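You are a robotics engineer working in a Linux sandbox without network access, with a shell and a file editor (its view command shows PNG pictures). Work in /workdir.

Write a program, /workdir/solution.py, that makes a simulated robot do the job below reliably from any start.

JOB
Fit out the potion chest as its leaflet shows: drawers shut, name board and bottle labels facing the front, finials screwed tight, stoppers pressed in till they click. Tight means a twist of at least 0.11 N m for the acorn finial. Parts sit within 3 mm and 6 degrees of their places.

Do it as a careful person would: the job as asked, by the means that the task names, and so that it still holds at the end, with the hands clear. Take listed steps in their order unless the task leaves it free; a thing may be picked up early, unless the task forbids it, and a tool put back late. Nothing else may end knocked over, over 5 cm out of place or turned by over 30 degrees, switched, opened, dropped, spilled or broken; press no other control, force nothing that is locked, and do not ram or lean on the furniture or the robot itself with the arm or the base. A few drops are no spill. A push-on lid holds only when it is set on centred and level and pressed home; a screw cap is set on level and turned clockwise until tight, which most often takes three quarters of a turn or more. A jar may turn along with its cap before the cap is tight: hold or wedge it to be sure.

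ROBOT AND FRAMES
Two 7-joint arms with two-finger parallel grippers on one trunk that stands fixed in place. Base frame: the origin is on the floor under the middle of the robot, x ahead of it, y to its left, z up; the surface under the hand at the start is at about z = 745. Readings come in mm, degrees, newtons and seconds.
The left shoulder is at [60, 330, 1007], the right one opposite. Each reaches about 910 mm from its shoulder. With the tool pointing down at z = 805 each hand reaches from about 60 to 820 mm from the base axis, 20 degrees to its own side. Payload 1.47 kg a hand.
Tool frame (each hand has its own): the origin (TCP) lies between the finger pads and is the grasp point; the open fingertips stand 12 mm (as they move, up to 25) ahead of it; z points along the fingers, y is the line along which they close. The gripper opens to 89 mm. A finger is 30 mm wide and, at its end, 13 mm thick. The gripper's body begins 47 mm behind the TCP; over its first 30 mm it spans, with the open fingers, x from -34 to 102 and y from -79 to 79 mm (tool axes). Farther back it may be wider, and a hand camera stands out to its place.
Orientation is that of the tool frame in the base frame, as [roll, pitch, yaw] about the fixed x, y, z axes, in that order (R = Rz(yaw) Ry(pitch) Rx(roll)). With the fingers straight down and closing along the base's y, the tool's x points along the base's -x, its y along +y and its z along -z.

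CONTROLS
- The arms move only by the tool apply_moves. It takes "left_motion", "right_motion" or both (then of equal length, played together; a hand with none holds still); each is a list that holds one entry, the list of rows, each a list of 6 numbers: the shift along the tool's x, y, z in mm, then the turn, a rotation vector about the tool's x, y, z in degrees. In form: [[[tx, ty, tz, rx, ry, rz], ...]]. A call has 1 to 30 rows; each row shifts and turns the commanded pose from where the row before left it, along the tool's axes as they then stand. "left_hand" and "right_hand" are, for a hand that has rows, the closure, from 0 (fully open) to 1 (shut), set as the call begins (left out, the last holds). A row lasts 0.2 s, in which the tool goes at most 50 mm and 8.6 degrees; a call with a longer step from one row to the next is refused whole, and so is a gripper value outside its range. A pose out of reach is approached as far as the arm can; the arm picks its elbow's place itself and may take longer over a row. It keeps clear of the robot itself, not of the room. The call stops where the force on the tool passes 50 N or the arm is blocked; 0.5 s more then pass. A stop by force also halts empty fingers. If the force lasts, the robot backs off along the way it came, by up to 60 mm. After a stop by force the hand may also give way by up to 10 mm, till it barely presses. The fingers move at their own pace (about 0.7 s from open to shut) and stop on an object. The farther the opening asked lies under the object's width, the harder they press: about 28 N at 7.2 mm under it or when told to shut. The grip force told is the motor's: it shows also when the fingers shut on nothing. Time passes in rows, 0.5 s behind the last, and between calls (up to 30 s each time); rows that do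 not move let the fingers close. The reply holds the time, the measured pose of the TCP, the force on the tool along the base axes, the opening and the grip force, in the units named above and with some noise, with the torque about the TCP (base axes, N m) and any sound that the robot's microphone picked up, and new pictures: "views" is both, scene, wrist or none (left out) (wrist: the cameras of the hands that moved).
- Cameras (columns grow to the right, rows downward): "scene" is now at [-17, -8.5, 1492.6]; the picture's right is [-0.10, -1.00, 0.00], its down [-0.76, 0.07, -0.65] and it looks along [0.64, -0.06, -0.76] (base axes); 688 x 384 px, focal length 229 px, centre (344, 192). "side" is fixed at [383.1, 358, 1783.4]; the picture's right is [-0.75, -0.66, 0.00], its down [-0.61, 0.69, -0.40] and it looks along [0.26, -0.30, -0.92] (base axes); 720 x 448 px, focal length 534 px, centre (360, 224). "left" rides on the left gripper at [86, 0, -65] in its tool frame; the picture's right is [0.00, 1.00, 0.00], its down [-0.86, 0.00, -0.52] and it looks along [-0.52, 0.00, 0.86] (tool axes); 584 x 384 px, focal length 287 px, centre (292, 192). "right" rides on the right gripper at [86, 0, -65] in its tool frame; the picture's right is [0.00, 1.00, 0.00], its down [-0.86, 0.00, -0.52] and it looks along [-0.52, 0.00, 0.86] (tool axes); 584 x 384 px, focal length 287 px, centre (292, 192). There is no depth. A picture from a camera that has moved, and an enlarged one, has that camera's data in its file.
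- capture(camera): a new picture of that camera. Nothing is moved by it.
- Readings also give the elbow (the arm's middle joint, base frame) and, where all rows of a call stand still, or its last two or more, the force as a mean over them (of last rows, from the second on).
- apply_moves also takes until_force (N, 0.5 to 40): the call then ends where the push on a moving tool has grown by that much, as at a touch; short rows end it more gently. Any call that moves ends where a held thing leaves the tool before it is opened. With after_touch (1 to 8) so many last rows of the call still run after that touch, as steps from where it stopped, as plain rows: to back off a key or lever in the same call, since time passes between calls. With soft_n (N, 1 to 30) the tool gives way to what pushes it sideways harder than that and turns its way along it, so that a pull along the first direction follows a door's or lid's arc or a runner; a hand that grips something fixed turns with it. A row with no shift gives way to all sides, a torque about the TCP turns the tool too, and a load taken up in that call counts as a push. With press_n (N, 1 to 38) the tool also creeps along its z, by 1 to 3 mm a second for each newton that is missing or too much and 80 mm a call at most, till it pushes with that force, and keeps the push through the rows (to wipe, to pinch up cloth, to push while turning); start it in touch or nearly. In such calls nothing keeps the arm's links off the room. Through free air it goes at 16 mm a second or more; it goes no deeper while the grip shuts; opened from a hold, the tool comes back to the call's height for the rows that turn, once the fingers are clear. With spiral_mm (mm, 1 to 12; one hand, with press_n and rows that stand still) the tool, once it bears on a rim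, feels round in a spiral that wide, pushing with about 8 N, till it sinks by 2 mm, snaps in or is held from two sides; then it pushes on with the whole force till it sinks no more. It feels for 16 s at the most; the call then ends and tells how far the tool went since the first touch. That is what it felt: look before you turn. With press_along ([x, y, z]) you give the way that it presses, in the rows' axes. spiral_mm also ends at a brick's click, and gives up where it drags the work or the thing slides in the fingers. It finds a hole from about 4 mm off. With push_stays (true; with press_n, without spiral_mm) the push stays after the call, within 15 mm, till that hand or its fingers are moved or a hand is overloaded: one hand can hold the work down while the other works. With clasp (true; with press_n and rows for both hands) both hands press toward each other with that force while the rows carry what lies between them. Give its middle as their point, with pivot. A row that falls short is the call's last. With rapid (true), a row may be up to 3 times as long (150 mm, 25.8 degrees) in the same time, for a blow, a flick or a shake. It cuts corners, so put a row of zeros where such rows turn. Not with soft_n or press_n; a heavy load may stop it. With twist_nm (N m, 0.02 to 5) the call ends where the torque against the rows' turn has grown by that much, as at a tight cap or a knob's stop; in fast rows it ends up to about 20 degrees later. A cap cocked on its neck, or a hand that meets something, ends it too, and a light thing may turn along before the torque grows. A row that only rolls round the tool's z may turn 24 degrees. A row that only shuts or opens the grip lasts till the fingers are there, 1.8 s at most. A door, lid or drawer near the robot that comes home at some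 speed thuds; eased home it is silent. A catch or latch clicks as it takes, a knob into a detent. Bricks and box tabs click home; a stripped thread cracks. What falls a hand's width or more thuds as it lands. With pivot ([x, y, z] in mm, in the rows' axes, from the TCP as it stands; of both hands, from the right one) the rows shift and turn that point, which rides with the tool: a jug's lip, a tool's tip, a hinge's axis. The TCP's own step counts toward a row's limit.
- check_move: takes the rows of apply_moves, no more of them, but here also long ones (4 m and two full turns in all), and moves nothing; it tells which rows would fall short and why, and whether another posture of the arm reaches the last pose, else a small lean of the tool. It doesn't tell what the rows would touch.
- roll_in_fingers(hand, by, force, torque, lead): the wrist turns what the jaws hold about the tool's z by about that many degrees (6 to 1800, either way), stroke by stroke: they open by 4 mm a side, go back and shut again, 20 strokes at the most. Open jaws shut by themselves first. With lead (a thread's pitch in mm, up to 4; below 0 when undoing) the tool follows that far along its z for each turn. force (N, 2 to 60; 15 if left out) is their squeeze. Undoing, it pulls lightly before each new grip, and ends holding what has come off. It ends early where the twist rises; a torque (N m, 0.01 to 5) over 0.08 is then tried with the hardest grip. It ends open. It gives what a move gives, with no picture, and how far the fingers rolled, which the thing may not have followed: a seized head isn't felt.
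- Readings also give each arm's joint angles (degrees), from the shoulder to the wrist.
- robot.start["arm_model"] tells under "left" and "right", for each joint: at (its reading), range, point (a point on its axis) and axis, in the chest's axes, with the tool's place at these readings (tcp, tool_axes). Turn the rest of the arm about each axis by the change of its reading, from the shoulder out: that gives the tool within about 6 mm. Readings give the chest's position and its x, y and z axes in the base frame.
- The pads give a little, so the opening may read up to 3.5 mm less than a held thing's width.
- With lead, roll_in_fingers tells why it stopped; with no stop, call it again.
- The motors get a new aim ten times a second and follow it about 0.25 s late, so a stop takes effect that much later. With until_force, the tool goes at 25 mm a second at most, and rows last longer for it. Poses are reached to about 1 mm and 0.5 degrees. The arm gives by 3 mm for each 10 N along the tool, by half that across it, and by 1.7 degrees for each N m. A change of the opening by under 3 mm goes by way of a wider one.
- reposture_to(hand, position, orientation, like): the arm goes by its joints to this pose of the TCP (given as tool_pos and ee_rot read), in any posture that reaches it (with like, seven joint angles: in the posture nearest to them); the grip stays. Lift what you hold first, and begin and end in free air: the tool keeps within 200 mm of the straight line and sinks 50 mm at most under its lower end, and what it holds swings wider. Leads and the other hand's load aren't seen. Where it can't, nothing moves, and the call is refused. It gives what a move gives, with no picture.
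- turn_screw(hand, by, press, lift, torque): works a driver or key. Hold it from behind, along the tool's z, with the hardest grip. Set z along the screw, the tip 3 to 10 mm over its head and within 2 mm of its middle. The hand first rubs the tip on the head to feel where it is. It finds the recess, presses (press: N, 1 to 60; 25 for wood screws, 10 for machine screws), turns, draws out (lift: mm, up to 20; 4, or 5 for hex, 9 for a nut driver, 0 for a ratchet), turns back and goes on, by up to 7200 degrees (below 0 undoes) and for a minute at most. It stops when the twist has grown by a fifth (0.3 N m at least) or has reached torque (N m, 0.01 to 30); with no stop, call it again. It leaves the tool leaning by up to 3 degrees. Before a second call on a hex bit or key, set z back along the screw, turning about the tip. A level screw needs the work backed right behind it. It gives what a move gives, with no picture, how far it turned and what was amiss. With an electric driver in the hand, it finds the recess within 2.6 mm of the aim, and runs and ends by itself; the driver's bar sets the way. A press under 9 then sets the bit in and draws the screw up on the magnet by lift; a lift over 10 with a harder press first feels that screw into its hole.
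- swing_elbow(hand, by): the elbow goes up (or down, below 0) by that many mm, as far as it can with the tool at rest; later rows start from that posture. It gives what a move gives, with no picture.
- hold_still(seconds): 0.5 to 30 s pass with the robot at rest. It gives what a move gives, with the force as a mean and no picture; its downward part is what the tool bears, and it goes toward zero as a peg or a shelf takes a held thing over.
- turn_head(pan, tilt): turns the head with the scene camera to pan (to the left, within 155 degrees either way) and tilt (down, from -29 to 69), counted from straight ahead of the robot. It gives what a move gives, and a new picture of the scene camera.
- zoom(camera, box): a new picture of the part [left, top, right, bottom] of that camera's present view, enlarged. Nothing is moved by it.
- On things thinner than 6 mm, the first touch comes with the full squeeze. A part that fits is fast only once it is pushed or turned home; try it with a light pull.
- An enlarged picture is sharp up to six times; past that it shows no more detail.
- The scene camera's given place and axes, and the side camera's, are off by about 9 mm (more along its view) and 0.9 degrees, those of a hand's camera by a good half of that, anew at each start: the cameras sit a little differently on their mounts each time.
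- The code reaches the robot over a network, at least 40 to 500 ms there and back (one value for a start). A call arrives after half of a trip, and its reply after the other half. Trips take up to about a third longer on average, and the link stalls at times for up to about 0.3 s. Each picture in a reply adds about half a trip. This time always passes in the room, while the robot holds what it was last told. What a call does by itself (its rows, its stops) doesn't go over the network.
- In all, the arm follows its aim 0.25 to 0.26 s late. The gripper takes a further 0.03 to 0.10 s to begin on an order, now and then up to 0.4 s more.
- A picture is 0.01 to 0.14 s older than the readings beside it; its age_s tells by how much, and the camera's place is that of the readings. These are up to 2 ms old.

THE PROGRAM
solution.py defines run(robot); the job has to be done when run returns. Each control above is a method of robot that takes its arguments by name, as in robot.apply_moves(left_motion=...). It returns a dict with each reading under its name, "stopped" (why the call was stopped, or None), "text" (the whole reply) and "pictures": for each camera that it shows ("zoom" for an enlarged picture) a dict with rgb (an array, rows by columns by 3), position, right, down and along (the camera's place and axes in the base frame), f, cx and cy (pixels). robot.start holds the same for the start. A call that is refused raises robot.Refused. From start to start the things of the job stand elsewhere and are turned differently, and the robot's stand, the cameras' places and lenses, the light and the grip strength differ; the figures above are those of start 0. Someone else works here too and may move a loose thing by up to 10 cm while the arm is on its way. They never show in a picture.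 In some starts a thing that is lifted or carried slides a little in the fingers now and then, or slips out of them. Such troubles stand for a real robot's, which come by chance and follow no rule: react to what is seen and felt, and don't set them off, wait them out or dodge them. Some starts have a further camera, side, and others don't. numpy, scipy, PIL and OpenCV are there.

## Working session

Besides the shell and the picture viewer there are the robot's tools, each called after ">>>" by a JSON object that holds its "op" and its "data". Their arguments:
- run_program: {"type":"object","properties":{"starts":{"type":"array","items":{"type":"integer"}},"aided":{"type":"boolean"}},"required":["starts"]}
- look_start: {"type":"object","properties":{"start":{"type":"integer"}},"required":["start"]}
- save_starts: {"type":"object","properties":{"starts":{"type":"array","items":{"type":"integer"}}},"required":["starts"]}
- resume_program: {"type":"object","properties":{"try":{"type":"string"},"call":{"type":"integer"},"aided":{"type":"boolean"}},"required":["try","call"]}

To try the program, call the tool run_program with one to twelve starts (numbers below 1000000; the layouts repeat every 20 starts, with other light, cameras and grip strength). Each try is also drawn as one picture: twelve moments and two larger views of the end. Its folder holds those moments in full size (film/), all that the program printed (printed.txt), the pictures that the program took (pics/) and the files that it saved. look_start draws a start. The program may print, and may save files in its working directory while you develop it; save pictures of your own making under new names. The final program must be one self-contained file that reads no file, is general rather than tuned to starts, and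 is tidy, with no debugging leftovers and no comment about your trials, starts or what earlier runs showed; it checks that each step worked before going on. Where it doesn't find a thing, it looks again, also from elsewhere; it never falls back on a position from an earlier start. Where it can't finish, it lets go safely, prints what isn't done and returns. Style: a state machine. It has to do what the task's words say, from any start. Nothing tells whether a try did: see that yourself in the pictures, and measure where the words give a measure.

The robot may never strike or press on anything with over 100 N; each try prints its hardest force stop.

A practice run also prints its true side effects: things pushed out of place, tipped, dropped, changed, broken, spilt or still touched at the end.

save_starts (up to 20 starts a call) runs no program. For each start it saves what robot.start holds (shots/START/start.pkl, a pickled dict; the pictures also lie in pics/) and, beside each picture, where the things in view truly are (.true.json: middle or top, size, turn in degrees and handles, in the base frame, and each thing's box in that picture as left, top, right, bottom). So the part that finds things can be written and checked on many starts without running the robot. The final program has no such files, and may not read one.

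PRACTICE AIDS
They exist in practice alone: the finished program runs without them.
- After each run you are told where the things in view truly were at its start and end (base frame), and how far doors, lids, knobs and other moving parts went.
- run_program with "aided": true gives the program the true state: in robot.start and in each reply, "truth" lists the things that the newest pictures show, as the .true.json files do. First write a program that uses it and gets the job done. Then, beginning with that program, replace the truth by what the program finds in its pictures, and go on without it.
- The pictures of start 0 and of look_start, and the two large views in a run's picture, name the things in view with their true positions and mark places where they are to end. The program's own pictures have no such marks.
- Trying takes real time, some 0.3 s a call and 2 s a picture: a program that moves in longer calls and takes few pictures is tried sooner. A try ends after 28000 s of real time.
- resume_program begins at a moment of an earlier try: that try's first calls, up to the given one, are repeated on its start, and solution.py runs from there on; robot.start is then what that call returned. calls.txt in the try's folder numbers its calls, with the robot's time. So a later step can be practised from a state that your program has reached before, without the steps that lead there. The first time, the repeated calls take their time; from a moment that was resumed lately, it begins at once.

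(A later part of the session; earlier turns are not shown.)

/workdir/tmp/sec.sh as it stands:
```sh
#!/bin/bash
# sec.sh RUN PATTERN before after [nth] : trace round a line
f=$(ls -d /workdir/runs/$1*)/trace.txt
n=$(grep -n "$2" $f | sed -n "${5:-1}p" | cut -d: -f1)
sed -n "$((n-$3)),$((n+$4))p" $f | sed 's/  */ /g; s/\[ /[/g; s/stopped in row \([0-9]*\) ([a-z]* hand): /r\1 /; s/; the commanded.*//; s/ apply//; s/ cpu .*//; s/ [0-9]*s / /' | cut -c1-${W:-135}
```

>>> {"op": "run_program", "data": {"starts": [81,82,83,86,87,89,90,92,93,94,98,99], "aided": true}}

```text
start 81: the program ran to its end; ended at 1264 s after 473 calls; force stops 0; side effects: none; picture: runs/032_start81/film.png
truly, at the start (base frame, mm): potion chest middle [514.0, -278.0, 854.0], turned -90.0 degrees; pink chest drawer middle [315.0, 18.0, 773.0], turned -90.0 degrees; cream chest drawer middle [315.0, -77.0, 773.0], turned -90.0 degrees; blue chest drawer middle [316.0, 113.0, 773.0], turned -90.0 degrees; potions name board middle [548.0, 12.0, 783.0], turned -90.0 degrees; purple potion bottle middle [448.0, 42.0, 789.0], turned -65.0 degrees; teal potion bottle middle [490.0, -37.0, 789.0], turned 173.0 degrees; orange potion bottle middle [489.0, 104.0, 789.0], turned -65.0 degrees; red potion bottle middle [407.0, -37.0, 789.0], turned -70.0 degrees; acorn finial middle [462.0, -111.0, 770.0], turned 153.0 degrees; acorn finial middle [517.0, -108.0, 770.0], turned 90.0 degrees; cork stopper middle [276.0, -186.0, 770.0], turned 90.0 degrees; cork stopper middle [276.0, -246.0, 770.0], turned 90.0 degrees; cork stopper middle [276.0, -306.0, 770.0], turned 90.0 degrees; cork stopper middle [275.0, -366.0, 770.0], turned 90.0 degrees; chest project board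 middle [412.0, -137.0, 755.0], turned -90.0 degrees
truly, at the end (base frame, mm): potion chest middle [516.0, -278.0, 854.0], turned -90.0 degrees; pink chest drawer middle [508.0, -212.0, 789.0], turned -90.0 degrees; cream chest drawer middle [508.0, -278.0, 789.0], turned -90.0 degrees; blue chest drawer middle [508.0, -344.0, 789.0], turned -90.0 degrees; potions name board middle [555.0, -278.0, 931.0], turned -90.0 degrees; purple potion bottle middle [502.0, -203.0, 853.0], turned -91.0 degrees; teal potion bottle middle [502.0, -254.0, 853.0], turned -91.0 degrees; orange potion bottle middle [502.0, -303.0, 853.0], turned -89.0 degrees; red potion bottle middle [501.0, -353.0, 853.0], turned -90.0 degrees; acorn finial middle [555.0, -181.0, 961.0], turned 140.0 degrees; acorn finial middle [554.0, -376.0, 961.0], turned -56.0 degrees; cork stopper middle [502.0, -203.0, 892.0], turned -146.0 degrees; cork stopper middle [502.0, -254.0, 892.0], turned -96.0 degrees; cork stopper middle [502.0, -303.0, 892.0], turned -151.0 degrees; cork stopper middle [501.0, -353.0, 892.0], turned -146.0 degrees; half moon middle [372.0, 503.0, 751.0], turned -65.0 degrees
the chest is fitted out
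real 1414 cpu 119 sim 1264 calls 473

start 82: the program ran to its end; ended at 1321 s after 508 calls; force stops 0; side effects: none; picture: runs/032_start82/film.png
truly, at the start (base frame, mm): potion chest middle [517.0, -213.0, 854.0], turned 116.0 degrees; pink chest drawer middle [302.0, 90.0, 773.0], turned -90.0 degrees; cream chest drawer middle [302.0, -5.0, 773.0], turned -90.0 degrees; blue chest drawer middle [302.0, 185.0, 773.0], turned -90.0 degrees; potions name board middle [534.0, 86.0, 783.0], turned -90.0 degrees; purple potion bottle middle [442.0, 123.0, 789.0], turned -15.0 degrees; teal potion bottle middle [459.0, 45.0, 789.0], turned -120.0 degrees; orange potion bottle middle [459.0, 185.0, 789.0], turned -105.0 degrees; red potion bottle middle [394.0, 35.0, 789.0], turned -70.0 degrees; acorn finial middle [429.0, -35.0, 770.0], turned 90.0 degrees; acorn finial middle [504.0, -34.0, 770.0], turned 90.0 degrees; cork stopper middle [264.0, -115.0, 770.0], turned 90.0 degrees; cork stopper middle [264.0, -175.0, 770.0], turned 90.0 degrees; cork stopper middle [264.0, -235.0, 770.0], turned 90.0 degrees; cork stopper middle [264.0, -295.0, 770.0], turned 90.0 degrees; chest project board middle [399.0, -65.0, 755.0], turned -90.0 degrees
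truly, at the end (base frame, mm): potion chest middle [500.0, -202.0, 854.0], turned -92.0 degrees; pink chest drawer middle [494.0, -135.0, 789.0], turned -92.0 degrees; cream chest drawer middle [491.0, -201.0, 789.0], turned -92.0 degrees; blue chest drawer middle [489.0, -267.0, 789.0], turned -92.0 degrees; potions name board middle [538.0, -204.0, 931.0], turned -92.0 degrees; purple potion bottle middle [488.0, -127.0, 853.0], turned -93.0 degrees; teal potion bottle middle [486.0, -177.0, 853.0], turned -92.0 degrees; orange potion bottle middle [484.0, -226.0, 853.0], turned -93.0 degrees; red potion bottle middle [482.0, -276.0, 853.0], turned -93.0 degrees; acorn finial middle [542.0, -106.0, 961.0], turned 90.0 degrees; acorn finial middle [534.0, -301.0, 961.0], turned 35.0 degrees; cork stopper middle [488.0, -127.0, 892.0], turned -151.0 degrees; cork stopper middle [486.0, -177.0, 892.0], turned -116.0 degrees; cork stopper middle [484.0, -226.0, 892.0], turned 178.0 degrees; cork stopper middle [482.0, -276.0, 892.0], turned -129.0 degrees; purple t-shirt middle [431.0, -538.0, 783.0]
approach: the name board is not where it was
the chest is fitted out
real 1490 cpu 134 sim 1320 calls 508

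start 83: the program ran to its end; ended at 1331 s after 497 calls; force stops 0; side effects: none; picture: runs/032_start83/film.png
truly, at the start (base frame, mm): potion chest middle [574.0, -281.0, 854.0], turned -88.0 degrees; pink chest drawer middle [366.0, 8.0, 773.0], turned -88.0 degrees; cream chest drawer middle [368.0, -87.0, 773.0], turned -88.0 degrees; blue chest drawer middle [363.0, 103.0, 773.0], turned -88.0 degrees; potions name board middle [598.0, 10.0, 783.0], turned -88.0 degrees; purple potion bottle middle [495.0, 24.0, 789.0], turned 154.0 degrees; teal potion bottle middle [524.0, -32.0, 789.0], turned -118.0 degrees; orange potion bottle middle [520.0, 108.0, 789.0], turned -103.0 degrees; red potion bottle middle [460.0, -44.0, 789.0], turned -68.0 degrees; acorn finial middle [509.0, -125.0, 770.0], turned -73.0 degrees; acorn finial middle [572.0, -111.0, 770.0], turned 92.0 degrees; cork stopper middle [334.0, -198.0, 770.0], turned 92.0 degrees; cork stopper middle [336.0, -258.0, 770.0], turned 92.0 degrees; cork stopper middle [337.0, -318.0, 770.0], turned 92.0 degrees; cork stopper middle [339.0, -378.0, 770.0], turned 92.0 degrees; folded green t-shirt middle [457.0, 305.0, 776.0], turned -89.0 degrees
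truly, at the end (base frame, mm): potion chest middle [576.0, -280.0, 854.0], turned -89.0 degrees; pink chest drawer middle [566.0, -214.0, 789.0], turned -89.0 degrees; cream chest drawer middle [568.0, -280.0, 789.0], turned -89.0 degrees; blue chest drawer middle [569.0, -346.0, 789.0], turned -89.0 degrees; potions name board middle [614.0, -279.0, 931.0], turned -89.0 degrees; purple potion bottle middle [560.0, -205.0, 853.0], turned -89.0 degrees; teal potion bottle middle [561.0, -256.0, 853.0], turned -89.0 degrees; orange potion bottle middle [562.0, -305.0, 853.0], turned -89.0 degrees; red potion bottle middle [563.0, -355.0, 853.0], turned -89.0 degrees; acorn finial middle [612.0, -182.0, 961.0], turned -106.0 degrees; acorn finial middle [617.0, -376.0, 961.0], turned -61.0 degrees; cork stopper middle [560.0, -205.0, 892.0], turned -104.0 degrees; cork stopper middle [561.0, -256.0, 892.0], turned -87.0 degrees; cork stopper middle [562.0, -305.0, 892.0], turned -107.0 degrees; cork stopper middle [563.0, -355.0, 892.0], turned -113.0 degrees; sign letter a middle [337.0, 497.0, 751.0], turned -70.0 degrees
check: the blue drawer does not sit in its place
the chest is fitted out
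real 1421 cpu 108 sim 1331 calls 497

start 86: the program ran to its end; ended at 1324 s after 508 calls; force stops 0; side effects: none; picture: runs/032_start86/film.png
truly, at the start (base frame, mm): potion chest middle [580.0, -139.0, 854.0], turned 5.0 degrees; pink chest drawer middle [369.0, 165.0, 773.0], turned -90.0 degrees; cream chest drawer middle [369.0, 70.0, 773.0], turned -90.0 degrees; blue chest drawer middle [369.0, 260.0, 773.0], turned -90.0 degrees; potions name board middle [602.0, 160.0, 783.0], turned -90.0 degrees; purple potion bottle middle [495.0, 175.0, 789.0], turned 68.0 degrees; teal potion bottle middle [527.0, 120.0, 789.0], turned -120.0 degrees; orange potion bottle middle [527.0, 260.0, 789.0], turned -105.0 degrees; red potion bottle middle [462.0, 110.0, 789.0], turned -70.0 degrees; acorn finial middle [497.0, 40.0, 770.0], turned 90.0 degrees; acorn finial middle [560.0, 35.0, 770.0], turned -4.0 degrees; cork stopper middle [332.0, -40.0, 770.0], turned 90.0 degrees; cork stopper middle [332.0, -100.0, 770.0], turned 90.0 degrees; cork stopper middle [332.0, -160.0, 770.0], turned 90.0 degrees; cork stopper middle [332.0, -220.0, 770.0], turned 90.0 degrees; chest project board middle [467.0, 10.0, 755.0], turned -90.0 degrees
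truly, at the end (base frame, mm): potion chest middle [569.0, -129.0, 854.0], turned -89.0 degrees; pink chest drawer middle [558.0, -63.0, 789.0], turned -89.0 degrees; cream chest drawer middle [560.0, -129.0, 789.0], turned -89.0 degrees; blue chest drawer middle [561.0, -195.0, 789.0], turned -89.0 degrees; potions name board middle [607.0, -128.0, 931.0], turned -89.0 degrees; purple potion bottle middle [553.0, -55.0, 853.0], turned -89.0 degrees; teal potion bottle middle [553.0, -104.0, 853.0], turned -90.0 degrees; orange potion bottle middle [555.0, -154.0, 853.0], turned -90.0 degrees; red potion bottle middle [556.0, -204.0, 853.0], turned -88.0 degrees; acorn finial middle [605.0, -30.0, 961.0], turned 86.0 degrees; acorn finial middle [609.0, -225.0, 961.0], turned -59.0 degrees; cork stopper middle [556.0, -204.0, 892.0], turned -153.0 degrees; cork stopper middle [555.0, -154.0, 892.0], turned -179.0 degrees; cork stopper middle [553.0, -104.0, 892.0], turned -114.0 degrees; cork stopper middle [553.0, -55.0, 892.0], turned -114.0 degrees; folded green t-shirt middle [457.0, 455.0, 776.0], turned -89.0 degrees
the chest is fitted out
real 1499 cpu 120 sim 1324 calls 508

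start 87: the program ran to its end; ended at 570 s after 321 calls; force stops 0; side effects: none; picture: runs/032_start87/film.png
truly, at the start (base frame, mm): potion chest middle [571.0, -238.0, 854.0], turned 163.0 degrees; pink chest drawer middle [378.0, 42.0, 773.0], turned -92.0 degrees; cream chest drawer middle [376.0, -67.0, 773.0], turned 104.0 degrees; blue chest drawer middle [394.0, 123.0, 773.0], turned -76.0 degrees; potions name board middle [611.0, 29.0, 783.0], turned -92.0 degrees; purple potion bottle middle [512.0, 63.0, 789.0], turned -67.0 degrees; teal potion bottle middle [534.0, -8.0, 789.0], turned -122.0 degrees; orange potion bottle middle [539.0, 132.0, 789.0], turned -107.0 degrees; red potion bottle middle [469.0, -16.0, 789.0], turned -72.0 degrees; acorn finial middle [511.0, -79.0, 770.0], turned 126.0 degrees; acorn finial middle [576.0, -90.0, 770.0], turned 88.0 degrees; cork stopper middle [333.0, -161.0, 770.0], turned 88.0 degrees; cork stopper middle [331.0, -221.0, 770.0], turned 88.0 degrees; cork stopper middle [329.0, -281.0, 770.0], turned 88.0 degrees; cork stopper middle [327.0, -341.0, 770.0], turned 88.0 degrees; chest project board middle [470.0, -116.0, 755.0], turned -92.0 degrees
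truly, at the end (base frame, mm): potion chest middle [571.0, -238.0, 854.0], turned 163.0 degrees; pink chest drawer middle [378.0, 42.0, 773.0], turned -92.0 degrees; cream chest drawer middle [376.0, -67.0, 773.0], turned 104.0 degrees; blue chest drawer middle [394.0, 123.0, 773.0], turned -76.0 degrees; potions name board middle [611.0, 29.0, 783.0], turned -92.0 degrees; purple potion bottle middle [512.0, 63.0, 789.0], turned -67.0 degrees; teal potion bottle middle [534.0, -8.0, 789.0], turned -122.0 degrees; orange potion bottle middle [539.0, 132.0, 789.0], turned -107.0 degrees; red potion bottle middle [469.0, -16.0, 789.0], turned -72.0 degrees; acorn finial middle [511.0, -79.0, 770.0], turned 126.0 degrees; acorn finial middle [576.0, -90.0, 770.0], turned 88.0 degrees; cork stopper middle [333.0, -161.0, 770.0], turned 88.0 degrees; cork stopper middle [331.0, -221.0, 770.0], turned 88.0 degrees; cork stopper middle [329.0, -281.0, 770.0], turned 88.0 degrees; cork stopper middle [327.0, -341.0, 770.0], turned 88.0 degrees; sign letter a middle [337.0, 547.0, 751.0], turned -70.0 degrees
survey: the project board was not felt
survey: the project board was not felt
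survey: the project board was not felt
survey: the project board was not felt
survey: the project board was not felt
survey: the project board was not felt
survey: the project board was not felt
survey: the project board was not felt
survey: the project board was not felt
survey: the project board was not felt
survey: the project board was not felt
survey: the project board was not felt
survey: the project board was not felt
survey: the project board was not felt
survey: the project board was not felt
survey: the project board was not felt
survey: the project board was not felt
survey: the project board was not felt
survey: the project board was not felt
survey: the project board was not felt
survey: the project board was not felt
survey: the project board was not felt
survey: the project board was not felt
survey: the project board was not felt
survey: the project board was not felt
survey: the project board was not felt
survey: the project board was not felt
survey: the project board was not felt
survey: the project board was not felt
survey: the project board was not felt
survey: the project board was not felt
survey: the project board was not felt
survey: the project board was not felt
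survey: the project board was not felt
survey: the project board was not felt
survey: the project board was not felt
survey: the project board was not felt
survey: the project board was not felt
survey: the project board was not felt
survey: the project board was not felt
not done: pink drawer, cream drawer, blue drawer, name board, left finial, right finial, purple bottle, teal bottle, orange bottle, red bottle, purple bottle's stopper, teal bottle's stopper, orange bottle's stopper, red bottle's stopper
real 599 cpu 105 sim 570 calls 321

start 89: the program ran to its end; ended at 824 s after 302 calls; force stops 0; side effects: none; picture: runs/032_start89/film.png
truly, at the start (base frame, mm): potion chest middle [568.0, -196.0, 854.0], turned -88.0 degrees; pink chest drawer middle [359.0, 93.0, 773.0], turned -88.0 degrees; cream chest drawer middle [362.0, -2.0, 773.0], turned -88.0 degrees; blue chest drawer middle [357.0, 188.0, 773.0], turned -88.0 degrees; potions name board middle [592.0, 95.0, 783.0], turned -88.0 degrees; purple potion bottle middle [491.0, 122.0, 789.0], turned -63.0 degrees; teal potion bottle middle [518.0, 53.0, 789.0], turned -118.0 degrees; orange potion bottle middle [514.0, 192.0, 789.0], turned -103.0 degrees; red potion bottle middle [451.0, 60.0, 789.0], turned 119.0 degrees; acorn finial middle [503.0, -42.0, 770.0], turned -163.0 degrees; acorn finial middle [565.0, -26.0, 770.0], turned 92.0 degrees; cork stopper middle [327.0, -113.0, 770.0], turned 92.0 degrees; cork stopper middle [329.0, -173.0, 770.0], turned 92.0 degrees; cork stopper middle [331.0, -233.0, 770.0], turned 92.0 degrees; cork stopper middle [332.0, -293.0, 770.0], turned 92.0 degrees; chest project board middle [461.0, -59.0, 755.0], turned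 -88.0 degrees
truly, at the end (base frame, mm): potion chest middle [570.0, -195.0, 854.0], turned -88.0 degrees; pink chest drawer middle [560.0, -129.0, 789.0], turned -88.0 degrees; cream chest drawer middle [562.0, -196.0, 789.0], turned -88.0 degrees; blue chest drawer middle [564.0, -262.0, 789.0], turned -88.0 degrees; potions name board middle [609.0, -194.0, 931.0], turned -88.0 degrees; purple potion bottle middle [443.0, -160.0, 789.0], turned -63.0 degrees; teal potion bottle middle [421.0, -99.0, 789.0], turned -117.0 degrees; orange potion bottle middle [514.0, 192.0, 789.0], turned -103.0 degrees; red potion bottle middle [440.0, -40.0, 789.0], turned 119.0 degrees; acorn finial middle [605.0, -97.0, 961.0], turned 175.0 degrees; acorn finial middle [562.0, 57.0, 770.0], turned 93.0 degrees; cork stopper middle [328.0, -113.0, 770.0], turned 92.0 degrees; cork stopper middle [329.0, -173.0, 770.0], turned 92.0 degrees; cork stopper middle [331.0, -233.0, 770.0], turned 92.0 degrees; cork stopper middle [332.0, -293.0, 770.0], turned 92.0 degrees; purple t-shirt middle [481.0, -538.0, 783.0]
grasp: the right finial is not between the fingers
there is no way to fit the right finial
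not done: right finial, purple bottle, teal bottle, orange bottle, red bottle, purple bottle's stopper, teal bottle's stopper, orange bottle's stopper, red bottle's stopper
real 933 cpu 83 sim 824 calls 302

start 90: the program ran to its end; ended at 1374 s after 513 calls; force stops 0; side effects: none; picture: runs/032_start90/film.png
truly, at the start (base frame, mm): potion chest middle [675.0, -92.0, 854.0], turned -92.0 degrees; pink chest drawer middle [482.0, 208.0, 773.0], turned -92.0 degrees; cream chest drawer middle [480.0, 113.0, 773.0], turned -92.0 degrees; blue chest drawer middle [485.0, 303.0, 773.0], turned -92.0 degrees; potions name board middle [715.0, 197.0, 783.0], turned -92.0 degrees; purple potion bottle middle [616.0, 229.0, 789.0], turned -67.0 degrees; teal potion bottle middle [639.0, 159.0, 789.0], turned -122.0 degrees; orange potion bottle middle [656.0, 311.0, 789.0], turned -57.0 degrees; red potion bottle middle [573.0, 150.0, 789.0], turned -72.0 degrees; acorn finial middle [607.0, 80.0, 770.0], turned 88.0 degrees; acorn finial middle [681.0, 77.0, 770.0], turned 88.0 degrees; cork stopper middle [439.0, 4.0, 770.0], turned 88.0 degrees; cork stopper middle [438.0, -56.0, 770.0], turned 88.0 degrees; cork stopper middle [436.0, -116.0, 770.0], turned 88.0 degrees; cork stopper middle [434.0, -176.0, 770.0], turned 88.0 degrees; chest project board middle [576.0, 50.0, 755.0], turned -92.0 degrees
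truly, at the end (base frame, mm): potion chest middle [592.0, -109.0, 854.0], turned -93.0 degrees; pink chest drawer middle [587.0, -42.0, 789.0], turned -93.0 degrees; cream chest drawer middle [583.0, -108.0, 789.0], turned -93.0 degrees; blue chest drawer middle [580.0, -174.0, 789.0], turned -93.0 degrees; potions name board middle [630.0, -110.0, 931.0], turned -93.0 degrees; purple potion bottle middle [581.0, -33.0, 853.0], turned -93.0 degrees; teal potion bottle middle [578.0, -83.0, 853.0], turned -92.0 degrees; orange potion bottle middle [576.0, -133.0, 853.0], turned -95.0 degrees; red potion bottle middle [575.0, -183.0, 853.0], turned -94.0 degrees; acorn finial middle [635.0, -13.0, 961.0], turned 84.0 degrees; acorn finial middle [625.0, -208.0, 961.0], turned 158.0 degrees; cork stopper middle [575.0, -183.0, 892.0], turned -137.0 degrees; cork stopper middle [576.0, -133.0, 892.0], turned -156.0 degrees; cork stopper middle [581.0, -33.0, 892.0], turned -123.0 degrees; cork stopper middle [578.0, -83.0, 892.0], turned -127.0 degrees; folded green t-shirt middle [557.0, 505.0, 776.0], turned -89.0 degrees
the chest is fitted out
real 1529 cpu 121 sim 1374 calls 513

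start 92: the program ran to its end; ended at 1240 s after 483 calls; force stops 0; side effects: none; picture: runs/032_start92/film.png
truly, at the start (base frame, mm): potion chest middle [613.0, -232.0, 854.0], turned -90.0 degrees; pink chest drawer middle [411.0, 62.0, 773.0], turned -90.0 degrees; cream chest drawer middle [412.0, -33.0, 773.0], turned -90.0 degrees; blue chest drawer middle [411.0, 157.0, 773.0], turned -90.0 degrees; potions name board middle [644.0, 58.0, 783.0], turned -90.0 degrees; purple potion bottle middle [544.0, 88.0, 789.0], turned -65.0 degrees; teal potion bottle middle [584.0, 34.0, 789.0], turned 105.0 degrees; orange potion bottle middle [569.0, 158.0, 789.0], turned -105.0 degrees; red potion bottle middle [504.0, 8.0, 789.0], turned -70.0 degrees; acorn finial middle [540.0, -62.0, 770.0], turned 90.0 degrees; acorn finial middle [624.0, -78.0, 770.0], turned 47.0 degrees; cork stopper middle [375.0, -143.0, 770.0], turned 90.0 degrees; cork stopper middle [375.0, -203.0, 770.0], turned 90.0 degrees; cork stopper middle [375.0, -263.0, 770.0], turned 90.0 degrees; cork stopper middle [376.0, -323.0, 770.0], turned 90.0 degrees; chest project board middle [510.0, -92.0, 755.0], turned -90.0 degrees
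truly, at the end (base frame, mm): potion chest middle [613.0, -249.0, 854.0], turned -90.0 degrees; pink chest drawer middle [604.0, -184.0, 789.0], turned -90.0 degrees; cream chest drawer middle [605.0, -249.0, 789.0], turned -90.0 degrees; blue chest drawer middle [605.0, -315.0, 789.0], turned -90.0 degrees; potions name board middle [651.0, -250.0, 931.0], turned -90.0 degrees; purple potion bottle middle [598.0, -174.0, 853.0], turned -90.0 degrees; teal potion bottle middle [599.0, -225.0, 853.0], turned -90.0 degrees; orange potion bottle middle [599.0, -275.0, 853.0], turned -89.0 degrees; red potion bottle middle [599.0, -324.0, 853.0], turned -90.0 degrees; acorn finial middle [651.0, -152.0, 961.0], turned 93.0 degrees; acorn finial middle [651.0, -347.0, 961.0], turned -113.0 degrees; cork stopper middle [598.0, -174.0, 892.0], turned -111.0 degrees; cork stopper middle [599.0, -225.0, 892.0], turned -113.0 degrees; cork stopper middle [599.0, -275.0, 892.0], turned -145.0 degrees; cork stopper middle [599.0, -324.0, 892.0], turned -87.0 degrees; sign letter a middle [387.0, 547.0, 751.0], turned -70.0 degrees
the chest is fitted out
real 1439 cpu 120 sim 1240 calls 483

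start 93: the program ran to its end; ended at 1251 s after 487 calls; force stops 0; side effects: none; picture: runs/032_start93/film.png
truly, at the start (base frame, mm): potion chest middle [574.0, -241.0, 854.0], turned -88.0 degrees; pink chest drawer middle [365.0, 48.0, 773.0], turned -88.0 degrees; cream chest drawer middle [368.0, -47.0, 773.0], turned -88.0 degrees; blue chest drawer middle [362.0, 143.0, 773.0], turned -88.0 degrees; potions name board middle [598.0, 50.0, 783.0], turned -88.0 degrees; purple potion bottle middle [505.0, 92.0, 789.0], turned -20.0 degrees; teal potion bottle middle [524.0, 8.0, 789.0], turned -118.0 degrees; orange potion bottle middle [520.0, 148.0, 789.0], turned -103.0 degrees; red potion bottle middle [459.0, -4.0, 789.0], turned -68.0 degrees; acorn finial middle [492.0, -88.0, 770.0], turned -25.0 degrees; acorn finial middle [571.0, -71.0, 770.0], turned 92.0 degrees; cork stopper middle [333.0, -158.0, 770.0], turned 92.0 degrees; cork stopper middle [335.0, -218.0, 770.0], turned 92.0 degrees; cork stopper middle [336.0, -278.0, 770.0], turned 92.0 degrees; cork stopper middle [338.0, -338.0, 770.0], turned 92.0 degrees; chest project board middle [467.0, -104.0, 755.0], turned -88.0 degrees
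truly, at the end (base frame, mm): potion chest middle [574.0, -241.0, 854.0], turned -89.0 degrees; pink chest drawer middle [565.0, -175.0, 789.0], turned -89.0 degrees; cream chest drawer middle [566.0, -241.0, 789.0], turned -89.0 degrees; blue chest drawer middle [567.0, -307.0, 789.0], turned -89.0 degrees; potions name board middle [613.0, -240.0, 931.0], turned -89.0 degrees; purple potion bottle middle [559.0, -165.0, 853.0], turned -89.0 degrees; teal potion bottle middle [560.0, -216.0, 853.0], turned -89.0 degrees; orange potion bottle middle [561.0, -266.0, 853.0], turned -89.0 degrees; red potion bottle middle [561.0, -316.0, 853.0], turned -89.0 degrees; acorn finial middle [611.0, -142.0, 961.0], turned -51.0 degrees; acorn finial middle [614.0, -337.0, 961.0], turned -63.0 degrees; cork stopper middle [560.0, -216.0, 892.0], turned -112.0 degrees; cork stopper middle [559.0, -165.0, 892.0], turned -112.0 degrees; cork stopper middle [561.0, -266.0, 892.0], turned -73.0 degrees; cork stopper middle [561.0, -316.0, 892.0], turned -114.0 degrees; sign letter a middle [337.0, 547.0, 751.0], turned -70.0 degrees
the chest is fitted out
real 1432 cpu 112 sim 1250 calls 487

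start 94: the program ran to its end; ended at 1358 s after 513 calls; force stops 0; side effects: none; picture: runs/032_start94/film.png
truly, at the start (base frame, mm): potion chest middle [520.0, -230.0, 854.0], turned -90.0 degrees; pink chest drawer middle [319.0, 65.0, 773.0], turned -90.0 degrees; cream chest drawer middle [335.0, -34.0, 773.0], turned 157.0 degrees; blue chest drawer middle [319.0, 160.0, 773.0], turned -90.0 degrees; potions name board middle [552.0, 60.0, 783.0], turned -90.0 degrees; purple potion bottle middle [445.0, 93.0, 789.0], turned 165.0 degrees; teal potion bottle middle [477.0, 20.0, 789.0], turned -120.0 degrees; orange potion bottle middle [477.0, 160.0, 789.0], turned -105.0 degrees; red potion bottle middle [422.0, -1.0, 789.0], turned 19.0 degrees; acorn finial middle [447.0, -60.0, 770.0], turned 90.0 degrees; acorn finial middle [513.0, -44.0, 770.0], turned 131.0 degrees; cork stopper middle [282.0, -140.0, 770.0], turned 90.0 degrees; cork stopper middle [282.0, -200.0, 770.0], turned 90.0 degrees; cork stopper middle [282.0, -260.0, 770.0], turned 90.0 degrees; cork stopper middle [282.0, -320.0, 770.0], turned 90.0 degrees; chest project board middle [417.0, -90.0, 755.0], turned -90.0 degrees
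truly, at the end (base frame, mm): potion chest middle [522.0, -230.0, 854.0], turned -90.0 degrees; pink chest drawer middle [513.0, -163.0, 789.0], turned -90.0 degrees; cream chest drawer middle [513.0, -230.0, 789.0], turned -90.0 degrees; blue chest drawer middle [513.0, -296.0, 789.0], turned -90.0 degrees; potions name board middle [560.0, -230.0, 931.0], turned -90.0 degrees; purple potion bottle middle [508.0, -154.0, 853.0], turned -92.0 degrees; teal potion bottle middle [508.0, -204.0, 853.0], turned -91.0 degrees; orange potion bottle middle [508.0, -254.0, 853.0], turned -89.0 degrees; red potion bottle middle [508.0, -305.0, 853.0], turned -90.0 degrees; acorn finial middle [560.0, -132.0, 961.0], turned 84.0 degrees; acorn finial middle [560.0, -327.0, 961.0], turned 111.0 degrees; cork stopper middle [508.0, -154.0, 892.0], turned -47.0 degrees; cork stopper middle [508.0, -254.0, 892.0], turned -141.0 degrees; cork stopper middle [508.0, -204.0, 892.0], turned -122.0 degrees; cork stopper middle [508.0, -305.0, 892.0], turned -150.0 degrees; purple t-shirt middle [431.0, -588.0, 783.0]
align: the purple bottle's stopper slipped out of the fingers
align: the purple bottle's stopper does not sit in the fingers as it did
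choose: there is no room to set the purple bottle's stopper down
the chest is fitted out
real 1529 cpu 122 sim 1358 calls 513

start 98: the program ran to its end; ended at 1384 s after 588 calls; force stops 0; side effects: none; picture: runs/032_start98/film.png
truly, at the start (base frame, mm): potion chest middle [622.0, -79.0, 854.0], turned 161.0 degrees; pink chest drawer middle [429.0, 199.0, 773.0], turned -91.0 degrees; cream chest drawer middle [428.0, 104.0, 773.0], turned -91.0 degrees; blue chest drawer middle [429.0, 294.0, 773.0], turned -91.0 degrees; potions name board middle [661.0, 192.0, 783.0], turned -91.0 degrees; purple potion bottle middle [561.0, 223.0, 789.0], turned -66.0 degrees; teal potion bottle middle [586.0, 153.0, 789.0], turned -121.0 degrees; orange potion bottle middle [587.0, 293.0, 789.0], turned -106.0 degrees; red potion bottle middle [521.0, 143.0, 789.0], turned -71.0 degrees; acorn finial middle [575.0, 57.0, 770.0], turned -147.0 degrees; acorn finial middle [644.0, 62.0, 770.0], turned 86.0 degrees; cork stopper middle [389.0, -6.0, 770.0], turned 89.0 degrees; cork stopper middle [389.0, -66.0, 770.0], turned 89.0 degrees; cork stopper middle [388.0, -126.0, 770.0], turned 89.0 degrees; cork stopper middle [387.0, -186.0, 770.0], turned 89.0 degrees; chest project board middle [525.0, 43.0, 755.0], turned -91.0 degrees
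truly, at the end (base frame, mm): potion chest middle [583.0, -121.0, 854.0], turned -92.0 degrees; pink chest drawer middle [577.0, -55.0, 789.0], turned -92.0 degrees; cream chest drawer middle [575.0, -120.0, 789.0], turned -92.0 degrees; blue chest drawer middle [572.0, -187.0, 789.0], turned -92.0 degrees; potions name board middle [621.0, -123.0, 931.0], turned -92.0 degrees; purple potion bottle middle [573.0, -46.0, 853.0], turned -93.0 degrees; teal potion bottle middle [570.0, -96.0, 853.0], turned -92.0 degrees; orange potion bottle middle [568.0, -146.0, 853.0], turned -91.0 degrees; red potion bottle middle [566.0, -196.0, 853.0], turned -92.0 degrees; acorn finial middle [625.0, -25.0, 961.0], turned -146.0 degrees; acorn finial middle [618.0, -220.0, 961.0], turned 102.0 degrees; cork stopper middle [566.0, -196.0, 892.0], turned -149.0 degrees; cork stopper middle [568.0, -146.0, 892.0], turned 179.0 degrees; cork stopper middle [570.0, -96.0, 892.0], turned -123.0 degrees; cork stopper middle [573.0, -46.0, 892.0], turned -123.0 degrees; folded green t-shirt middle [507.0, 505.0, 776.0], turned -89.0 degrees
insert: the right finial does not go in
the chest is fitted out
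real 1647 cpu 122 sim 1384 calls 588

start 99: the program ran to its end; ended at 1324 s after 500 calls; force stops 0; side effects: none; picture: runs/032_start99/film.png
truly, at the start (base frame, mm): potion chest middle [522.0, -202.0, 854.0], turned -89.0 degrees; pink chest drawer middle [315.0, 88.0, 773.0], turned -89.0 degrees; cream chest drawer middle [317.0, -7.0, 773.0], turned -89.0 degrees; blue chest drawer middle [334.0, 191.0, 773.0], turned 4.0 degrees; potions name board middle [547.0, 88.0, 783.0], turned -89.0 degrees; purple potion bottle middle [447.0, 116.0, 789.0], turned -64.0 degrees; teal potion bottle middle [473.0, 47.0, 789.0], turned -119.0 degrees; orange potion bottle middle [478.0, 194.0, 789.0], turned 165.0 degrees; red potion bottle middle [409.0, 35.0, 789.0], turned -69.0 degrees; acorn finial middle [445.0, -34.0, 770.0], turned 91.0 degrees; acorn finial middle [524.0, -42.0, 770.0], turned -89.0 degrees; cork stopper middle [282.0, -118.0, 770.0], turned 91.0 degrees; cork stopper middle [283.0, -178.0, 770.0], turned 91.0 degrees; cork stopper middle [285.0, -238.0, 770.0], turned 91.0 degrees; cork stopper middle [286.0, -298.0, 770.0], turned 91.0 degrees; chest project board middle [416.0, -65.0, 755.0], turned -89.0 degrees
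truly, at the end (base frame, mm): potion chest middle [511.0, -220.0, 854.0], turned -89.0 degrees; pink chest drawer middle [501.0, -154.0, 789.0], turned -89.0 degrees; cream chest drawer middle [502.0, -221.0, 789.0], turned -89.0 degrees; blue chest drawer middle [503.0, -287.0, 789.0], turned -89.0 degrees; potions name board middle [549.0, -220.0, 931.0], turned -89.0 degrees; purple potion bottle middle [495.0, -146.0, 853.0], turned -90.0 degrees; teal potion bottle middle [496.0, -195.0, 853.0], turned -89.0 degrees; orange potion bottle middle [496.0, -245.0, 853.0], turned -88.0 degrees; red potion bottle middle [497.0, -296.0, 853.0], turned -90.0 degrees; acorn finial middle [548.0, -122.0, 961.0], turned 84.0 degrees; acorn finial middle [549.0, -317.0, 961.0], turned -122.0 degrees; cork stopper middle [496.0, -245.0, 892.0], turned -150.0 degrees; cork stopper middle [283.0, -178.0, 770.0], turned 91.0 degrees; cork stopper middle [495.0, -146.0, 892.0], turned -161.0 degrees; cork stopper middle [496.0, -195.0, 892.0], turned -118.0 degrees; purple t-shirt middle [431.0, -538.0, 783.0]
check: the right finial does not sit in its place
align: the purple bottle's stopper slipped out of the fingers
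there is no way to fit the red bottle's stopper
not done: red bottle's stopper
real 1662 cpu 347 sim 1324 calls 500
```

```bash
cd /workdir; grep -v '  fit' runs/032_start87/trace.txt | head -24 | cut -c1-150 | sed 's/  */ /g'; echo; W=170 tmp/sec.sh 032_start89 "not between" 12 22 | grep -v repos; grep '^==' runs/032_start89/trace.txt | tail -28 | awk '{printf "%s:%s:%s ", $2,$4,$5}'
```

```text
== SURVEY call 0 left cpu 1
1 2s repos l [ 320. 180.2 1140.4] F [-0.5 0.1 -0.1] w 88.9 J7 -149.1 
2 capture left 
3 4s repos r [ 320.2 -179.8 1140.1] F [-0.1 0.8 -0.5] w 89.0 J7 -149.6 
4 capture right 
5 18s repos r [ 368.1 -332. 1118.7] F [0.8 0.1 0.9] w 89.0 J7 -139.9 
6 20s repos r [ 329.7 -490. 1096.9] F [ 0.3 -0.3 0.5] w 89.0 J7 -130.1 
7 22s apply l [ 320.1 180.1 1140.2] F [ 0.6 0.4 -1.3] w 0.0 J7 -149.1 
 TROUBLE the project board was not felt
== RECOVER call 7 left cpu 13
8 24s apply l [ 320.1 180.1 1140.2] F [ 0.6 0.2 -0.4] w 11.8 J7 -149.1 
== CHOOSE call 8 left cpu 13
== SURVEY call 8 left cpu 13
9 24s repos l [ 320.1 180.1 1140.2] F [ 0.8 0.5 -0.2] w 11.8 J7 -149.1 
10 capture left 
11 27s repos r [ 319.9 -179.5 1140.2] F [0.1 0.2 0.6] w 89.0 J7 -149.5 
12 capture right 
13 32s repos r [ 367.4 -332.6 1118.7] F [-0.2 -0.7 -0.1] w 89.0 J7 -140.1 
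14 33s repos r [ 329.6 -490.7 1096.8] F [ 0.2 -0.7 0.2] w 89.0 J7 -130.6 
15 35s apply l [ 320.1 180. 1140.2] F [-0.4 0.7 0.5] w 0.0 J7 -149.1 
 TROUBLE the project board was not felt
== RECOVER call 15 left cpu 15
16 37s apply l [ 320.1 180. 1140.2] F [-0.4 -0.6 -0.5] w 12.1 J7 -149.1 
== CHOOSE call 16 left cpu 15

== APPROACH call 218 right finial right
219 r [566.2 -101. 1050.6] F [0. 0.6 -0.6] w 39.1 J7 -153.4 
222 capture right 
 fit right finial 1.41 [0.3 -0.09 -0. ] [-0. 0. 3.17] @ [565.14 -26.39 770.69] -152.4
 in_sight teal bottle 0.08 0.67
== GRASP call 222 right finial right
223 r [565.6 -26.7 863.6] F [0.3 0.2 -0.5] w 39.1 J7 -82.5 
224 r [564.9 -26.4 784.6] F [0.9 -1.2 -0.5] w 39.1 J7 -81.9 3.0 
225 capture right 
 fit right finial -0.14 [-0.17 -0.84 -0. ] [0. 0. 0.28] @ [564.95 -25.56 770.69] -155.3
 TROUBLE the right finial is not between the fingers
== RECOVER call 225 right finial right
226 r [565. -26.4 785. ] F [0.1 -0.7 0.7] w 51.1 J7 -81.9 
227 r [565.7 -26.4 846.1] F [-0.2 0.8 -0.2] w 51.1 J7 -82.7 12 
== CHOOSE call 227 right finial right
== SEARCH call 227 right finial right
228 r [565.6 -26.1 846.2] F [0.7 -0.7 0.2] w 88.9 J7 -82.7 
230 capture right 
 fit right finial 1.00 [-0.04 -0.81 -0. ] [0. -0. 1.14] @ [559.75 57.27 770.69] 1.1
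 fit right finial 1.03 [0.02 -0. -0.7 ] [0. 4.93 -0. ] @ [556.39 60.4 767.19] 85.1
231 r [450.1 -8. 937.3] F [0. 0.7 -0.3] w 88.9 J7 -116.9 
233 capture right 
236 l [330.3 489.8 1096.7] F [0.3 0.6 -0.5] w 89.1 J7 -129.6 
239 capture left 
 fit right finial 1.56 [-0.96 -0.58 0. ] [0. 0. -1.36] @ [561.96 56.57 770.69] -1.4
== CHOOSE call 239 right finial left
== APPROACH call 239 teal bottle left
ALIGN:203:left INSERT:209:left SCREW:211:left CHECK:215:left CHOOSE:218:left APPROACH:218:right GRASP:222:right RECOVER:225:right CHOOSE:227:right SEARCH:227:right CHOOSE:239:right APPROACH:239:teal GRASP:246:teal LIFT:254:teal SET_DOWN:256:teal CHOOSE:262:teal APPROACH:262:purple GRASP:268:purple LIFT:273:purple SET_DOWN:275:purple CHOOSE:281:purple APPROACH:281:red GRASP:287:red LIFT:291:red SET_DOWN:293:red CHOOSE:300:red GIVE_UP:300:right FINISH:300:right 
```

```bash
cd /workdir; W=190 tmp/sec.sh 032_start99 "slipped" 8 32 | grep -v "repos"; grep '^==' runs/032_start99/trace.txt | tail -12
```

```text
== LIFT call 406 purple bottle's stopper right
407 r [284.9 -237.8 872.1] F [1. 0. 0.3] w 20.7 J7 -5.3 12 
408 capture right [('cork stopper', [285.0, -237.0, 848.0], 92.0, 0)] 
 fit purple bottle's stopper 0.92 [0.23 0.1 0. ] [-0.02 0. 0. ] @ [284.65 -237.7 847.37] 117.2
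 fit purple bottle's stopper 0.92 [0.22 -0.49 0.73] [-0.23 0. 0.03] @ [285.18 -237.45 848.09] 117.2
 hold [-0.11 -0.23 -0. ] [-0. 0.02 -0. ] true-est [0.63 -0.47 -0.63] 0 0
== ALIGN call 408 purple bottle's stopper right
 TROUBLE the purple bottle's stopper slipped out of the fingers
== RECOVER call 409 purple bottle's stopper right
410 r [478.9 -152.6 951.4] F [-0.7 0. -0.2] w 11.7 J7 -145.8 
== CHOOSE call 410 purple bottle's stopper right
== SEARCH call 410 purple bottle's stopper right
411 r [478.9 -152.6 951.4] F [0.9 0.1 -0.5] w 88.8 J7 -145.8 
413 capture right 
 fit purple bottle's stopper 1.25 [0.95 -0.11 -0. ] [0. -0. -0.04] @ [413.51 -179.6 767.36] -0.0
== CHOOSE call 413 purple bottle's stopper right
== APPROACH call 413 purple bottle's stopper right
416 l [330.1 490.1 1097.6] F [0.2 0.3 0.2] w 44.6 J7 -130.6 
420 capture left 
 fit purple bottle's stopper 1.48 [-0.17 -0.31 0. ] [-0. -0. 1.33] @ [413.2 -179.43 767.37] -88.7
== GRASP call 420 purple bottle's stopper left
421 l [413.1 -179.1 870.9] F [-1.2 -0.4 0. ] w 44.6 J7 -124.9 
422 l [412.5 -179.5 791.7] F [0.4 0.2 0.1] w 44.6 J7 -124.3 3.0 
423 capture left [('cork stopper', [413.0, -180.0, 767.0], -162.0, 0)] 
 fit purple bottle's stopper 1.40 [0.12 0.5 0. ] [-0. -0. -1.2] @ [413.71 -179.55 767.37] -91.2
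424 l [413.5 -179.9 792.2] F [0. 0.3 0.5] w 44.6 J7 -124.8 
425 l [413.4 -179.8 792. ] F [-0.6 0.7 0. ] w 20.6 J7 -124.8 
== LIFT call 425 purple bottle's stopper left
426 l [412.3 -180.7 869.4] F [0.8 0.1 -0.1] w 20.6 J7 -124.4 12 
427 capture left [('cork stopper', [412.0, -181.0, 845.0], -162.0, 0)] 
 fit purple bottle's stopper 1.16 [0.23 -0.14 0. ] [-0.07 -0. -0. ] @ [412.66 -180.78 844.67] -91.2
 fit purple bottle's stopper 1.20 [0.25 -0.6 0.58] [-0.94 -0.01 0.02] @ [412.2 -180.79 845.24] -91.2
 hold [0.14 -0.23 -0. ] [-0. 0.07 0. ] true-est [0.66 -0.23 -0.33] 0 0
== ALIGN call 427 purple bottle's stopper left
== CHECK call 466 teal bottle's stopper right cpu 111
== CHOOSE call 469 teal bottle's stopper right cpu 111
== APPROACH call 469 orange bottle's stopper right cpu 112
== GRASP call 472 orange bottle's stopper right cpu 112
== LIFT call 480 orange bottle's stopper right cpu 112
== ALIGN call 482 orange bottle's stopper right cpu 112
== INSERT call 488 orange bottle's stopper right cpu 114
== PRESS call 493 orange bottle's stopper right cpu 114
== CHECK call 496 orange bottle's stopper right cpu 114
== CHOOSE call 499 orange bottle's stopper right cpu 114
== GIVE_UP call 499 red bottle's stopper right cpu 346
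== FINISH call 499 red bottle's stopper right cpu 346
```

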